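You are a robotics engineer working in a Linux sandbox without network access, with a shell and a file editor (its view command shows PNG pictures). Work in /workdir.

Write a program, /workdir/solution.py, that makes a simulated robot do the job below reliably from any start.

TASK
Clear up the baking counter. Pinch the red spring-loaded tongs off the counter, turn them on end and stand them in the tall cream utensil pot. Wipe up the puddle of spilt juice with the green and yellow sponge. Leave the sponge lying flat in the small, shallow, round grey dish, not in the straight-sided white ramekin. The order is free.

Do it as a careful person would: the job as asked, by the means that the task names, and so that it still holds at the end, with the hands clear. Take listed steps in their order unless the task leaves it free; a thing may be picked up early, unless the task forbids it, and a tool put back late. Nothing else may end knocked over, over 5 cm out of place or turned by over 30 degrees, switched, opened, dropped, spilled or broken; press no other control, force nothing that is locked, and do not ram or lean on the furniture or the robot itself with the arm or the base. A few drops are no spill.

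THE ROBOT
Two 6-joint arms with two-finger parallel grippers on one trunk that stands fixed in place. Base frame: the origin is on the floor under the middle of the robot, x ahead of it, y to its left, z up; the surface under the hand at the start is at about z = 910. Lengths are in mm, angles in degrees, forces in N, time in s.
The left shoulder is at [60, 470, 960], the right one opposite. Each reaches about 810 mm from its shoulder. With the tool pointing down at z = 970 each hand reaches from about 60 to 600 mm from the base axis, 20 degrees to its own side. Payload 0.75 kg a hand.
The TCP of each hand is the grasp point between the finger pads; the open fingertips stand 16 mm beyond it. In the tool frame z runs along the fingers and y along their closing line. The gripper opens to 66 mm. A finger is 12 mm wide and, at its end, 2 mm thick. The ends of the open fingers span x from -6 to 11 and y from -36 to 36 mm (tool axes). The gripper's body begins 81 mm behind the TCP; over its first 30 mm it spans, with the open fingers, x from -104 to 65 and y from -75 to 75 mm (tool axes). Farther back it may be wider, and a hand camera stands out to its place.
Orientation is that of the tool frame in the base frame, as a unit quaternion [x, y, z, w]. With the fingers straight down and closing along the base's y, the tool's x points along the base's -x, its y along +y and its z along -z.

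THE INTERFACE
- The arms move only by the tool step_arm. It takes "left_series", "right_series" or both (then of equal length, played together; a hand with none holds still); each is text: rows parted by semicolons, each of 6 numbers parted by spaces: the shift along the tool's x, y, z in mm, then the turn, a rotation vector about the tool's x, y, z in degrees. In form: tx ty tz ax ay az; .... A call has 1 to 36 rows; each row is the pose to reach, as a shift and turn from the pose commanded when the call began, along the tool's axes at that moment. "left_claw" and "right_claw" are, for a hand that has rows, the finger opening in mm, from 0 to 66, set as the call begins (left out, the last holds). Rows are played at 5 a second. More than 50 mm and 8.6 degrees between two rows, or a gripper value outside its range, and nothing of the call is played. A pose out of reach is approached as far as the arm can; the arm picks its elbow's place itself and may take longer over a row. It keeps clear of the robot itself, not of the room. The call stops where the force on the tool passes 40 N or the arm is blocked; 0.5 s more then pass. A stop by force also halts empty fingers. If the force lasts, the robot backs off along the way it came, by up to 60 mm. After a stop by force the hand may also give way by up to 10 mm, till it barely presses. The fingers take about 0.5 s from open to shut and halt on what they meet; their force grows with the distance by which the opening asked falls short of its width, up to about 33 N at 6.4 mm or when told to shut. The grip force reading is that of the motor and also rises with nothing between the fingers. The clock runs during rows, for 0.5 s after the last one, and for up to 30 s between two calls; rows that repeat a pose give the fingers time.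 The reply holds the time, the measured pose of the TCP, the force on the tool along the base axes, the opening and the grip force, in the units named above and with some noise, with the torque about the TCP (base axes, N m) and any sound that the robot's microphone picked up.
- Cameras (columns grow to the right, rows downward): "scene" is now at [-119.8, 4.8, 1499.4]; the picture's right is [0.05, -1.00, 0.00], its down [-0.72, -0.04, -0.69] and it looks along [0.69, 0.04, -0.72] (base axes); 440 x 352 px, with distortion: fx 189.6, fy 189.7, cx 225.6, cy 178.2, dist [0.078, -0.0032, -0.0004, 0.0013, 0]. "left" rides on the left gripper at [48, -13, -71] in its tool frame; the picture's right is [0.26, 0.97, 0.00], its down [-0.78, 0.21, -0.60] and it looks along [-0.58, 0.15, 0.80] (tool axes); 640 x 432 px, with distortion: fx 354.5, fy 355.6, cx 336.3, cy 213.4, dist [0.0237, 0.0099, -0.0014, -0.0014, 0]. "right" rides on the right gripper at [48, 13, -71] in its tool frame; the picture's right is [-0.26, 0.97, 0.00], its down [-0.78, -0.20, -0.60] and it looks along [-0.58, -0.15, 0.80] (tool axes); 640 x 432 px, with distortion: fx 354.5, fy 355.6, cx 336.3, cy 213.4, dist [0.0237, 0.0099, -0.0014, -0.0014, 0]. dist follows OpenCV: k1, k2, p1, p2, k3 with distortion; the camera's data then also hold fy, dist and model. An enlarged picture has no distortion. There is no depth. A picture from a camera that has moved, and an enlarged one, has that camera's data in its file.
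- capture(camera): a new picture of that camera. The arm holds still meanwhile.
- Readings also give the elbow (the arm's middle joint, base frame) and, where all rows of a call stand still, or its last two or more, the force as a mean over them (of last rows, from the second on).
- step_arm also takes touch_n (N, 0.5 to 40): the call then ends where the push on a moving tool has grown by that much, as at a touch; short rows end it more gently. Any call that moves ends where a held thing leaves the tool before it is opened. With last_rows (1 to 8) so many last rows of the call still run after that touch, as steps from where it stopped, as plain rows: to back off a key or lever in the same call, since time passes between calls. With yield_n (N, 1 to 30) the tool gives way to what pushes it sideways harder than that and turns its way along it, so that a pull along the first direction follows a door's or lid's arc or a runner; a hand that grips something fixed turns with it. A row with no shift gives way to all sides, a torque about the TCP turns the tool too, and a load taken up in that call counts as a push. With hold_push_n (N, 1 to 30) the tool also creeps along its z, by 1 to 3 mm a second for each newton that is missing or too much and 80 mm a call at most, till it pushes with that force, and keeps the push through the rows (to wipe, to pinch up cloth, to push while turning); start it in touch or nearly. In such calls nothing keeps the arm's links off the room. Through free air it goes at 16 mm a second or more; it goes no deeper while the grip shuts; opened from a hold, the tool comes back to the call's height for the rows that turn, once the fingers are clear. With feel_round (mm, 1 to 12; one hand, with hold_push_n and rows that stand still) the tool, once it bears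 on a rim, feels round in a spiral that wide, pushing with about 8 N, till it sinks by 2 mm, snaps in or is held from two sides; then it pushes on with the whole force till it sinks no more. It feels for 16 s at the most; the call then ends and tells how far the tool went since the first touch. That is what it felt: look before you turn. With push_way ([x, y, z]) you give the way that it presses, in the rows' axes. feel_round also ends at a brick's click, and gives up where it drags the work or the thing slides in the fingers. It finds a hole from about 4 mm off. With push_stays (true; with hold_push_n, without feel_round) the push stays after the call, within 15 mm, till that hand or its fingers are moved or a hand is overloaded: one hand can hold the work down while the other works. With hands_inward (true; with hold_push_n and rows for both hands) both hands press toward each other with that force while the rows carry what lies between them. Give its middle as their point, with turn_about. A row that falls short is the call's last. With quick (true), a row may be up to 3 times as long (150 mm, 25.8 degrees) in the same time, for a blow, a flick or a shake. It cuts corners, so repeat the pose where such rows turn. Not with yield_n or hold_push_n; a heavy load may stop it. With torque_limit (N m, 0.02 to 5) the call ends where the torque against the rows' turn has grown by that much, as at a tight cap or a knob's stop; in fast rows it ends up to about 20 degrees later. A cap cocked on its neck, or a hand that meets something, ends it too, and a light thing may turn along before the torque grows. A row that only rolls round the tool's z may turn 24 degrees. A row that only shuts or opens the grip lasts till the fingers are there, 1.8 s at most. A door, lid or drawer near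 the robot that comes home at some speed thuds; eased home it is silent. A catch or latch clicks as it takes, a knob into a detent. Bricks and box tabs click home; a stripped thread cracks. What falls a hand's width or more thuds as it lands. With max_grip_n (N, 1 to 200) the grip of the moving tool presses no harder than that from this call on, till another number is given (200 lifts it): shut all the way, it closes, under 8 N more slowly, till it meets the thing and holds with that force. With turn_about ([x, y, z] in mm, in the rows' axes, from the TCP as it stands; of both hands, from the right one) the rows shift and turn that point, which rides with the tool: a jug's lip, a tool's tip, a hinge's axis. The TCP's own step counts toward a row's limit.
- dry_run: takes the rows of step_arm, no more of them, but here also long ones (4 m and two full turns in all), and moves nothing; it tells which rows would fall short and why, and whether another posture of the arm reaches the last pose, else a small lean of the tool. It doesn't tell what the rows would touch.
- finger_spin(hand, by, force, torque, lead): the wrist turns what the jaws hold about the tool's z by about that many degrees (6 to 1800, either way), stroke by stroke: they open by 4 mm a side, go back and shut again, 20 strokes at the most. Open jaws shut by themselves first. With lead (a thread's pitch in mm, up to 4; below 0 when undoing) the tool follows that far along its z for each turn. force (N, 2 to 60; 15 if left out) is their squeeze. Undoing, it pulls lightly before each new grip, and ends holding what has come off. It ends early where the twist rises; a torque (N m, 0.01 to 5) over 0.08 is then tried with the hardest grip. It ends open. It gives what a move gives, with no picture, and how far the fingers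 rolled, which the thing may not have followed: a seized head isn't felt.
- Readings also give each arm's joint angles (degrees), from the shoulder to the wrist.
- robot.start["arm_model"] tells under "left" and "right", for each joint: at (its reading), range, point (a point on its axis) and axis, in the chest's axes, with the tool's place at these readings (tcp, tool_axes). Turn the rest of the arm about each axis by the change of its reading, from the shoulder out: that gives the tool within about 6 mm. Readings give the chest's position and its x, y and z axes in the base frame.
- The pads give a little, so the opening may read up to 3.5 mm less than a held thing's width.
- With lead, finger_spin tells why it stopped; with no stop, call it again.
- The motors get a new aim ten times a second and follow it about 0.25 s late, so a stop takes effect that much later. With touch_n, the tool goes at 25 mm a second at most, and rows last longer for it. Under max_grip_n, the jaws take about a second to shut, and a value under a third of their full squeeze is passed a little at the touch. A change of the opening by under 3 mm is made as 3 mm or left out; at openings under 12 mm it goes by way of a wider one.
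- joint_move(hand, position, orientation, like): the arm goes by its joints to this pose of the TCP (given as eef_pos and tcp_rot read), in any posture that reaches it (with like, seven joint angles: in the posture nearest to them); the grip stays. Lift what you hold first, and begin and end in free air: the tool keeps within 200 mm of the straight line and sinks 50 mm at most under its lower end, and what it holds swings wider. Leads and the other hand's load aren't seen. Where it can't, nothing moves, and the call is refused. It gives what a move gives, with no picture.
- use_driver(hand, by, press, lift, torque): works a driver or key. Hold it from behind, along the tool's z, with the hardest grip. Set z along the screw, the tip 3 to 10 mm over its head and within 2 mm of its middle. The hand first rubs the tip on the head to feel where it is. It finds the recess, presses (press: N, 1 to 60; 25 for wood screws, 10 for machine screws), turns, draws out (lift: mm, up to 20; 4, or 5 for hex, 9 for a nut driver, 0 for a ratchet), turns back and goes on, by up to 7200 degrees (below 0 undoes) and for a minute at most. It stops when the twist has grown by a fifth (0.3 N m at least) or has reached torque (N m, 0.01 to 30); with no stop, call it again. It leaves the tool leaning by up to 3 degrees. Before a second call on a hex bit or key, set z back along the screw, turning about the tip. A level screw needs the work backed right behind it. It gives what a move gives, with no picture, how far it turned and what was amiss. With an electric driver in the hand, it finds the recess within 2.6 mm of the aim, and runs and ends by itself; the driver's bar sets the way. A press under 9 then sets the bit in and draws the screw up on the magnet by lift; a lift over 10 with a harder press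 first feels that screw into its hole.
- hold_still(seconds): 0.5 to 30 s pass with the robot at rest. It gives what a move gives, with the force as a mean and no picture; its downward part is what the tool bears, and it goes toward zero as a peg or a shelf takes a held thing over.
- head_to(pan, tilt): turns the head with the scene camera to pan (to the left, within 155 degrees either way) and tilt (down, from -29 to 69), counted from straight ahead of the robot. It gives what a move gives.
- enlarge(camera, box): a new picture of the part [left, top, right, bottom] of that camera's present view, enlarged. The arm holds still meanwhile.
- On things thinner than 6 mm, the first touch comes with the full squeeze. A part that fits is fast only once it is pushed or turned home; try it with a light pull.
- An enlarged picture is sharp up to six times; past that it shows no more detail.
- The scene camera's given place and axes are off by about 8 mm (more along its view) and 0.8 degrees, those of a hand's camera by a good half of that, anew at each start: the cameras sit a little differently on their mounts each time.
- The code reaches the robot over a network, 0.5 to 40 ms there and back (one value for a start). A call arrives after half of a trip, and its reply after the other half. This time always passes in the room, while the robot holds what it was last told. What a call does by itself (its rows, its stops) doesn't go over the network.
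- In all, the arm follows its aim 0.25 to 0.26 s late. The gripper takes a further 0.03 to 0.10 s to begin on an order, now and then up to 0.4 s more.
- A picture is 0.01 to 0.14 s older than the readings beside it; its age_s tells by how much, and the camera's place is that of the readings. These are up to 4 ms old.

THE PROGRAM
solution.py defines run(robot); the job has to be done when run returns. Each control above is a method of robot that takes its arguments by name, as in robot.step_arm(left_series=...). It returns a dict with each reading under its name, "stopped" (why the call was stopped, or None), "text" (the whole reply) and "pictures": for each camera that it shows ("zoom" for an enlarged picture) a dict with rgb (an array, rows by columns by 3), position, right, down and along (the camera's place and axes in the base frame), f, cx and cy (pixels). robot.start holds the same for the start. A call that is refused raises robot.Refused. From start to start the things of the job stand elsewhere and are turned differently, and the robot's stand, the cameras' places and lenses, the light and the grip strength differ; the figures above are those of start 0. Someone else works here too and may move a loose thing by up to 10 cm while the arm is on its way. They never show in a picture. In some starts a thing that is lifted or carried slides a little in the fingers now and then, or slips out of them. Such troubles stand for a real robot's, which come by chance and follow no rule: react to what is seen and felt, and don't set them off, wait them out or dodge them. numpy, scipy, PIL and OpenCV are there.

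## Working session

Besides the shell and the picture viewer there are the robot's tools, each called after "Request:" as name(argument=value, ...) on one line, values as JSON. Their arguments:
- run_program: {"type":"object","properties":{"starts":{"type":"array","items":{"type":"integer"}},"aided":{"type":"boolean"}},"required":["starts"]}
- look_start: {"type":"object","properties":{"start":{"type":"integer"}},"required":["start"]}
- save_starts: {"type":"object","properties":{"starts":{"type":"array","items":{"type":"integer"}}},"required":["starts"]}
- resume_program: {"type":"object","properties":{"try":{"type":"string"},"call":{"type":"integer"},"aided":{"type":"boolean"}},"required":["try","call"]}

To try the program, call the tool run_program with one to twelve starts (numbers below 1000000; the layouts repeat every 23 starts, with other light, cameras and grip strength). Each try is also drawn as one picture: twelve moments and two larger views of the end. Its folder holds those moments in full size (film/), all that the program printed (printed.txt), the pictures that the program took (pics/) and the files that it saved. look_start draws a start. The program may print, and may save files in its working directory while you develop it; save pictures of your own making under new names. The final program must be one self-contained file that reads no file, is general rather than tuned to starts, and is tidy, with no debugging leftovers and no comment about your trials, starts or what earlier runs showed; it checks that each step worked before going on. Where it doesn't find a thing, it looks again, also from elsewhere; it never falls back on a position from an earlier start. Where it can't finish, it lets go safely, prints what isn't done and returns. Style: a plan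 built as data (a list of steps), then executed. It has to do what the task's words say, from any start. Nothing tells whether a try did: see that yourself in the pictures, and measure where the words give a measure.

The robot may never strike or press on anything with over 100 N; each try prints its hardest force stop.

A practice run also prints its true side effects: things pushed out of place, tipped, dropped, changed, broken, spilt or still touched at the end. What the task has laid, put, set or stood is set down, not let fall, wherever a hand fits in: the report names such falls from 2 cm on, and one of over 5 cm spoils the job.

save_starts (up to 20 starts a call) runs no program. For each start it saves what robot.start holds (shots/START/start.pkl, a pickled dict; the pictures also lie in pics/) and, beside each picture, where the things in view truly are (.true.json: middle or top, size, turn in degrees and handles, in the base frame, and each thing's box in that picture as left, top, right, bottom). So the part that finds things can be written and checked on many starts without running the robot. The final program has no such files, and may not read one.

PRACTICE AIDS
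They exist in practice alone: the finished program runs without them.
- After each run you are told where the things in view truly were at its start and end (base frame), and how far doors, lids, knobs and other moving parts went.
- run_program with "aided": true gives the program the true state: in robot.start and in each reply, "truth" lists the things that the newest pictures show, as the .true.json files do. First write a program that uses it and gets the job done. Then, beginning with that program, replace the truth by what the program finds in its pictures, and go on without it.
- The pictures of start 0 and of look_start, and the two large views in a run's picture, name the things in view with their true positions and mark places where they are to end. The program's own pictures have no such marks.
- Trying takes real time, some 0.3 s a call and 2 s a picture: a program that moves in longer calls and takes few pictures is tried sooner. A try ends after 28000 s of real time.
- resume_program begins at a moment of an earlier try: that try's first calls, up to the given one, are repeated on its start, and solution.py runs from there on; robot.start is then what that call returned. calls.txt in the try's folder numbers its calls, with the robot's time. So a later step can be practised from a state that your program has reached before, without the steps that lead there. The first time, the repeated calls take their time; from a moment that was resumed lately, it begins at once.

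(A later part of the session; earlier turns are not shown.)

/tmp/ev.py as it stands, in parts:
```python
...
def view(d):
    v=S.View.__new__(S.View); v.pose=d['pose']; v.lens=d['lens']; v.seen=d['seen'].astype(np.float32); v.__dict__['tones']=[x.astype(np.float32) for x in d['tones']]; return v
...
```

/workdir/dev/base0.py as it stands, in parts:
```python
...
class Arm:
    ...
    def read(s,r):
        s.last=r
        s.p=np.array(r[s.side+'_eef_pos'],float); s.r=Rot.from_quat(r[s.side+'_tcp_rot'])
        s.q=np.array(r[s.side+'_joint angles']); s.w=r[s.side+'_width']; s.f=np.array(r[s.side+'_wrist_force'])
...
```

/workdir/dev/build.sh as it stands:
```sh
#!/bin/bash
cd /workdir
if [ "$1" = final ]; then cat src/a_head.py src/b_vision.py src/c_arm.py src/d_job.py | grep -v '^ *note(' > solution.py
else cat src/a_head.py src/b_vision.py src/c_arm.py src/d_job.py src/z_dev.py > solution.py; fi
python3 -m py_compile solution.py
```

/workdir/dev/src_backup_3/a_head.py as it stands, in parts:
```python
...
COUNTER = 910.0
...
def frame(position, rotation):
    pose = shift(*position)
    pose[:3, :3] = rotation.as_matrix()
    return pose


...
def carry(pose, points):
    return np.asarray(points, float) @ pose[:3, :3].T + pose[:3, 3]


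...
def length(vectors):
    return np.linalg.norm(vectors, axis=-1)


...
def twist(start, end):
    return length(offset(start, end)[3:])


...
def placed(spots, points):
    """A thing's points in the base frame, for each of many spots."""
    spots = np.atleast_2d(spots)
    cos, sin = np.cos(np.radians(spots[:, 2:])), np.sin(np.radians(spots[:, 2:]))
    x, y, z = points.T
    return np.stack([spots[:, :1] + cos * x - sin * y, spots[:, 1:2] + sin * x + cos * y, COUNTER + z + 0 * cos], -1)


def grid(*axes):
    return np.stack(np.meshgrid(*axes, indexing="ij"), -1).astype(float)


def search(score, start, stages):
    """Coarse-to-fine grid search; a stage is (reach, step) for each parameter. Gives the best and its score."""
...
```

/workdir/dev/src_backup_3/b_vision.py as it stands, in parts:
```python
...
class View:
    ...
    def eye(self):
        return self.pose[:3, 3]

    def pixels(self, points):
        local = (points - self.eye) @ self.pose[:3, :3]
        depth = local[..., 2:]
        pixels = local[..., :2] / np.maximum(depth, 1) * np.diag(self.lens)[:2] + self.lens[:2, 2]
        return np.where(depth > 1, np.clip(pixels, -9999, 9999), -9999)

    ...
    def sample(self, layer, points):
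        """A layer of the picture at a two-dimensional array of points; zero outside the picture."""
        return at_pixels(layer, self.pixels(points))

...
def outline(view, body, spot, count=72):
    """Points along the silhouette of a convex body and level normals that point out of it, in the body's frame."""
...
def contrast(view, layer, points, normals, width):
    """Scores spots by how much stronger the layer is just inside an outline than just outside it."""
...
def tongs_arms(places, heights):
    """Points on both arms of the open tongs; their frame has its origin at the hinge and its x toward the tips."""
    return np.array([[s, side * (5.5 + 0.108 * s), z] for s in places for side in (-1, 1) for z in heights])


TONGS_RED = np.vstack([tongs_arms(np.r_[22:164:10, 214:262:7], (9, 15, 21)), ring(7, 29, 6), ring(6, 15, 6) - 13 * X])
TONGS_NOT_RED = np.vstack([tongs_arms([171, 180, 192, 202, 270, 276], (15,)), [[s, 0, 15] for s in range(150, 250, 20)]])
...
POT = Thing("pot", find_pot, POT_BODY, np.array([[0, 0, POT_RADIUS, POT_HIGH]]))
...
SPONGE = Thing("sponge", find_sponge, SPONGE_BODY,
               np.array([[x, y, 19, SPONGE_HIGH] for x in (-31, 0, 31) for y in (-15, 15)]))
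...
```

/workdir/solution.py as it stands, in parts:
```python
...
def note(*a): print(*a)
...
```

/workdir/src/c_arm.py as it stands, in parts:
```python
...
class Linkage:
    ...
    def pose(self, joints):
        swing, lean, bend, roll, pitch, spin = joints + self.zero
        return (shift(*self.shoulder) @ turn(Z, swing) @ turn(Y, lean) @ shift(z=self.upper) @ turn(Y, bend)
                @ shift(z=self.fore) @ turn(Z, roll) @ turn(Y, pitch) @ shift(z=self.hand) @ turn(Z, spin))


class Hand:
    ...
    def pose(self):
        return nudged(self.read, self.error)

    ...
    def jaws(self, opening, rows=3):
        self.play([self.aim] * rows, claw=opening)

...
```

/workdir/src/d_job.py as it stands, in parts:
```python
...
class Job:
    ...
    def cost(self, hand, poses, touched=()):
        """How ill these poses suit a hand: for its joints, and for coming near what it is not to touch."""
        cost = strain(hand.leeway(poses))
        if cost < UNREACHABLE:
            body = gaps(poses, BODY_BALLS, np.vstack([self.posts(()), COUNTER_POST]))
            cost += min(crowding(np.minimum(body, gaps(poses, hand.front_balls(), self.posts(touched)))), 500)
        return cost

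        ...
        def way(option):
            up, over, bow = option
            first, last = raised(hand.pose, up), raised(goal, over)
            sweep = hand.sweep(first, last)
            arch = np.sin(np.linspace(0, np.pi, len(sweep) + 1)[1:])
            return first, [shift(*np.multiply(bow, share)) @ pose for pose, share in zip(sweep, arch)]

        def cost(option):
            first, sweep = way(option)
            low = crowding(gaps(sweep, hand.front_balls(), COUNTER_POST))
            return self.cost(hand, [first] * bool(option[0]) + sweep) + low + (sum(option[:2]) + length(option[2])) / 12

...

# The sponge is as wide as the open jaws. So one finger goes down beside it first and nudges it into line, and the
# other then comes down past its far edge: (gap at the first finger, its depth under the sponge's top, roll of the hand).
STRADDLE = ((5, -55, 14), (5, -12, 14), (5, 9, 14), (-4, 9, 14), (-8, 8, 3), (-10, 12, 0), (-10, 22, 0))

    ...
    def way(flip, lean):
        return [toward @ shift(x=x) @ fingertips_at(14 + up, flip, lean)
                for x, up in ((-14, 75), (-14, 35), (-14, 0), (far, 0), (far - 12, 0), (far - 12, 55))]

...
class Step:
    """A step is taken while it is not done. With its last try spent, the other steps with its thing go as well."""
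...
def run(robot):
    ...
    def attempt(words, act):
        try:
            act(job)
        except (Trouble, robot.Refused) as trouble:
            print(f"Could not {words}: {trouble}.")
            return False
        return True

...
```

```bash
cd /workdir && rm -rf dev/src_backup_4 && cp -r src dev/src_backup_4 && bash dev/build.sh final && (python3 -m pyflakes solution.py || true) 2>&1 | head; grep -n 'note' solution.py; awk 'length > 120 {print NR": "length": "$0}' solution.py; python3 - <<'EOF'
import ast, re, collections
src = open('/workdir/solution.py').read(); tree = ast.parse(src)
words = collections.Counter(re.findall(r'\w+', src))
for n in ast.walk(tree):
    names = []
    if isinstance(n, (ast.FunctionDef, ast.ClassDef)): names = [n.name]
    elif isinstance(n, ast.Name) and isinstance(n.ctx, ast.Store): names = [n.id]
    elif isinstance(n, ast.Attribute) and isinstance(n.ctx, ast.Store): names = [n.attr]
    elif isinstance(n, ast.alias): names = [n.asname or n.name]
    for x in names:
        if words[x] == 1: print('once:', x)
for f in ast.walk(tree):
    if isinstance(f, ast.FunctionDef):
        st = {n.id for n in ast.walk(f) if isinstance(n, ast.Name) and isinstance(n.ctx, ast.Store)} | {a.arg for a in f.args.args}
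        ld = {n.id for n in ast.walk(f) if isinstance(n, ast.Name) and isinstance(n.ctx, ast.Load)}
        if st - ld - {'_', 'self'}: print('unused in', f.name, st - ld - {'_', 'self'})
EOF
wc -l solution.py
```

```text
python3.13: No module named pyflakes
118: 122:         trials = best + grid(*[np.arange(-reach, reach + step / 2, step) for reach, step in stage]).reshape(-1, len(best))
305: 121:                 peak = [(a - c) / (2 * (a - 2 * b + c) - 1e-9) for a, b, c in (fit[i - 1:i + 2, j], fit[i, j - 1:j + 2])]
392: 124:     coarse = [search(contrast(view, layer, *outline(view, body, seed, 40), 5), seed, [[(spread, 5), (spread, 5), headings]])
466: 123:         beyond = np.concatenate([((view.pixels(points) @ ways).max(0) - reach) * scale for view, reach, scale in outlines])
503: 121: TONGS_NOT_RED = np.vstack([tongs_arms([171, 180, 192, 202, 270, 276], (15,)), [[s, 0, 15] for s in range(150, 250, 20)]])
510: 128:         return view.sample(red, placed(spots, TONGS_RED)).mean(1) - 0.4 * view.sample(red, placed(spots, TONGS_NOT_RED)).mean(1)
522: 122:                 return np.c_[middle + ways * trials[:, :1] + ways[:, ::-1] * [-1, 1] * trials[:, 1:2], np.degrees(angles)]
560: 121:         return view.sample(view.red, carry(pot, np.dstack([across, np.broadcast_to(heights, across.shape[:2])]))).mean(1)
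644: 123:         bend = np.arccos(np.clip((reach @ reach - self.upper ** 2 - self.fore ** 2) / (2 * self.upper * self.fore), -1, 1))
1006: 124:         """Brings a hand down over a thing, looking on the way. The plan gives the hand and its way in the thing's frame."""
1025: 124:                 if hand.pose[2, 3] < COUNTER + 80 or length(hand.pose[:2, 3] - self.places.get(POT, np.eye(4))[:2, 3]) < 60:
1072: 121: # other then comes down past its far edge: (gap at the first finger, its depth under the sponge's top, roll of the hand).
1202: 123:     return [job.cost(job.right, [corner @ grip for corner in corners], (SPONGE,)) + 60 * cut + twist(place, corners[0]) / 6
1511: 122:     Step("push the sponge to the middle of the dish", centre_sponge, lambda job: length(off_middle(job)) < 12, 4, SPONGE),
unused in tongs_stand_in {'best'}
1541 solution.py
```

```bash
cd /workdir && python3 - <<'EOF'
def edit(path, pairs):
    s = open(path).read()
    for a, b in pairs:
        assert s.count(a) == 1, (path, a, s.count(a))
        s = s.replace(a, b)
    open(path, 'w').write(s)

edit('src/a_head.py', [
('''        trials = best + grid(*[np.arange(-reach, reach + step / 2, step) for reach, step in stage]).reshape(-1, len(best))
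''', '''        steps = [np.arange(-reach, reach + step / 2, step) for reach, step in stage]
        trials = best + grid(*steps).reshape(-1, len(best))
'''),
])
edit('src/b_vision.py', [
('''                peak = [(a - c) / (2 * (a - 2 * b + c) - 1e-9) for a, b, c in (fit[i - 1:i + 2, j], fit[i, j - 1:j + 2])]
''', '''                flanks = fit[i - 1:i + 2, j], fit[i, j - 1:j + 2]
                peak = [(a - c) / (2 * (a - 2 * b + c) - 1e-9) for a, b, c in flanks]
'''),
('''    coarse = [search(contrast(view, layer, *outline(view, body, seed, 40), 5), seed, [[(spread, 5), (spread, 5), headings]])
              for seed in seeds]
''', '''    stage = [(spread, 5), (spread, 5), headings]
    coarse = [search(contrast(view, layer, *outline(view, body, seed, 40), 5), seed, [stage]) for seed in seeds]
'''),
('''        beyond = np.concatenate([((view.pixels(points) @ ways).max(0) - reach) * scale for view, reach, scale in outlines])
''', '''        beyond = np.hstack([((view.pixels(points) @ ways).max(0) - reach) * scale for view, reach, scale in outlines])
'''),
('''TONGS_NOT_RED = np.vstack([tongs_arms([171, 180, 192, 202, 270, 276], (15,)), [[s, 0, 15] for s in range(150, 250, 20)]])
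''', '''TONGS_NOT_RED = np.vstack([tongs_arms([171, 180, 192, 202, 270, 276], (15,)),
                           [[s, 0, 15] for s in range(150, 250, 20)]])
'''),
('''        return view.sample(red, placed(spots, TONGS_RED)).mean(1) - 0.4 * view.sample(red, placed(spots, TONGS_NOT_RED)).mean(1)
''', '''        inside, outside = (view.sample(red, placed(spots, points)).mean(1) for points in (TONGS_RED, TONGS_NOT_RED))
        return inside - 0.4 * outside
'''),
('''                return np.c_[middle + ways * trials[:, :1] + ways[:, ::-1] * [-1, 1] * trials[:, 1:2], np.degrees(angles)]
''', '''                across = ways[:, ::-1] * [-1, 1]
                return np.c_[middle + ways * trials[:, :1] + across * trials[:, 1:2], np.degrees(angles)]
'''),
('''        return view.sample(view.red, carry(pot, np.dstack([across, np.broadcast_to(heights, across.shape[:2])]))).mean(1)

    best, fit = search(score, np.zeros(4), [[(40, 20), (44, 4), (0.5, 0.25), (0.5, 0.05)]])
    note("   tongs in pot", best, fit)
''', '''        points = np.dstack([across, np.broadcast_to(heights, across.shape[:2])])
        return view.sample(view.red, carry(pot, points)).mean(1)

    _, fit = search(score, np.zeros(4), [[(40, 20), (44, 4), (0.5, 0.25), (0.5, 0.05)]])
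    note("   tongs in pot", _, fit)
'''),
])
edit('src/c_arm.py', [
('''        bend = np.arccos(np.clip((reach @ reach - self.upper ** 2 - self.fore ** 2) / (2 * self.upper * self.fore), -1, 1))
''', '''        cosine = (reach @ reach - self.upper ** 2 - self.fore ** 2) / (2 * self.upper * self.fore)
        bend = np.arccos(np.clip(cosine, -1, 1))
'''),
])
edit('src/d_job.py', [
('''"""Brings a hand down over a thing, looking on the way. The plan gives the hand and its way in the thing's frame."""''',
 '''"""Brings a hand down over a thing, looking on the way. The plan gives the hand and its way, in its frame."""'''.replace("The plan gives the hand and its way, in its frame.", "The plan gives a hand and poses in the thing's frame.")),
('''                if hand.pose[2, 3] < COUNTER + 80 or length(hand.pose[:2, 3] - self.places.get(POT, np.eye(4))[:2, 3]) < 60:
''', '''                over_pot = POT in self.places and length(hand.pose[:2, 3] - self.places[POT][:2, 3]) < 60
                if over_pot or hand.pose[2, 3] < COUNTER + 80:
'''),
('''# The sponge is as wide as the open jaws. So one finger goes down beside it first and nudges it into line, and the
# other then comes down past its far edge: (gap at the first finger, its depth under the sponge's top, roll of the hand).
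''', '''# The sponge is as wide as the open jaws. So one finger goes down beside it first and nudges it into line, and the
# other then comes down past its far edge: (gap at the first finger, its depth under the top, roll of the hand).
'''),
('''    return [job.cost(job.right, [corner @ grip for corner in corners], (SPONGE,)) + 60 * cut + twist(place, corners[0]) / 6
            for corners, cut in laps]
''', '''    return [job.cost(job.right, [corner @ grip for corner in corners], (SPONGE,))
            + 60 * cut + twist(place, corners[0]) / 6 for corners, cut in laps]
'''),
('''Step("push the sponge to the middle of the dish", centre_sponge''', '''Step("centre the sponge on the dish", centre_sponge'''),
('''        except (Trouble, robot.Refused) as trouble:
''', '''        except (Trouble, robot.Refused, ValueError, cv2.error) as trouble:
'''),
])
EOF
bash dev/build.sh final; awk 'length > 120 {print NR": "length": "$0}' solution.py; grep -n '"""' solution.py | grep -i 'run\|trial\|start\b\|earlier' ; grep -n '#' solution.py | cut -c1-130; sed -n '/^def turn_tongs_on_end/,$p' solution.py | tail -62
```

```text
28:# ---------------------------------------------------------------- geometry
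140:# ---------------------------------------------------------------- pictures
336:# ---------------------------------------------------------------- finding things
539:# The shut tongs from the side, as (along, across, 0).
589:# ---------------------------------------------------------------- arms
595:# By how many degrees each joint trails its command, going down and going up.
598:# Balls (x, y, z, radius) that cover the open gripper, in tool axes.
607:# The edges round the end of a finger, as the hand's camera sees them: (x, z) on the finger's inner face.
852:# ---------------------------------------------------------------- the robot at the counter
1074:# ---------------------------------------------------------------- the sponge
1079:# The sponge is as wide as the open jaws. So one finger goes down beside it first and nudges it into line, and the
1080:# other then comes down past its far edge: (gap at the first finger, its depth under the top, roll of the hand).
1378:# ---------------------------------------------------------------- the tongs
1501:# ---------------------------------------------------------------- the plan
def clear_hands_and_check(job):
    for hand in job.hands:
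        job.park(hand)
    if job.laid:
        job.glance(DISH)
        job.find(SPONGE)
        job.laid = is_on_dish(job.places[SPONGE])
    if job.stood:
        job.find(POT)
        see_tongs_stand(job)
    job.checked = True


# ---------------------------------------------------------------- the plan

@dataclass(frozen=True)
class Step:
    """A step is taken while it is not done. With its last try spent, the other steps with its thing go as well."""
    words: str
    act: Callable
    done: Callable
    tries: int
    thing: Thing = None


PLAN = [
    Step("look over the counter", survey, lambda job: job.counter, 2),
    Step("tip the sponge flat", tip_sponge_flat, lambda job: job.flat, 5, SPONGE),
    Step("pick up the sponge", pick_up_sponge, lambda job: job.laid or job.holder(SPONGE), 8, SPONGE),
    Step("wipe up the juice", wipe_up_juice, lambda job: job.wiped or not job.holder(SPONGE), 5),
    Step("lay the sponge in the dish", lay_sponge_in_dish, lambda job: job.laid, 6, SPONGE),
    Step("centre the sponge on the dish", centre_sponge, lambda job: length(off_middle(job)) < 12, 4, SPONGE),
    Step("pinch the tongs", pinch_tongs, lambda job: job.stood or job.holder(TONGS), 6, TONGS),
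    Step("turn the tongs on end", turn_tongs_on_end, lambda job: job.stood or job.turned, 7, TONGS),
    Step("stand the tongs in the pot", stand_tongs_in_pot, lambda job: job.stood, 4, TONGS),
    Step("clear the hands and check the work", clear_hands_and_check, lambda job: job.checked, 4),
]


def run(robot):
    job, tries, dropped = Job(robot), Counter(), set()

    def attempt(words, act):
        try:
            act(job)
        except (Trouble, robot.Refused, ValueError, cv2.error) as trouble:
            print(f"Could not {words}: {trouble}.")
            return False
        return True

    while step := next((step for step in PLAN if step not in dropped and not step.done(job)), None):
        job.checked = False
        tries[step] += 1
        if tries[step] > step.tries:
            dropped |= {other for other in PLAN if other is step or step.thing and other.thing is step.thing}
            if step.thing:
                attempt("let go safely", Job.put_back)
        elif not attempt(step.words, step.act):
            attempt("get clear", Job.recover)
    undone = [words for words, done in (("wipe up the juice", job.wiped), ("lay the sponge in the dish", job.laid),
                                        ("stand the tongs in the pot", job.stood)) if not done]
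    print("Not done: " + "; ".join(undone) + "." if undone else "The counter is cleared.")
```

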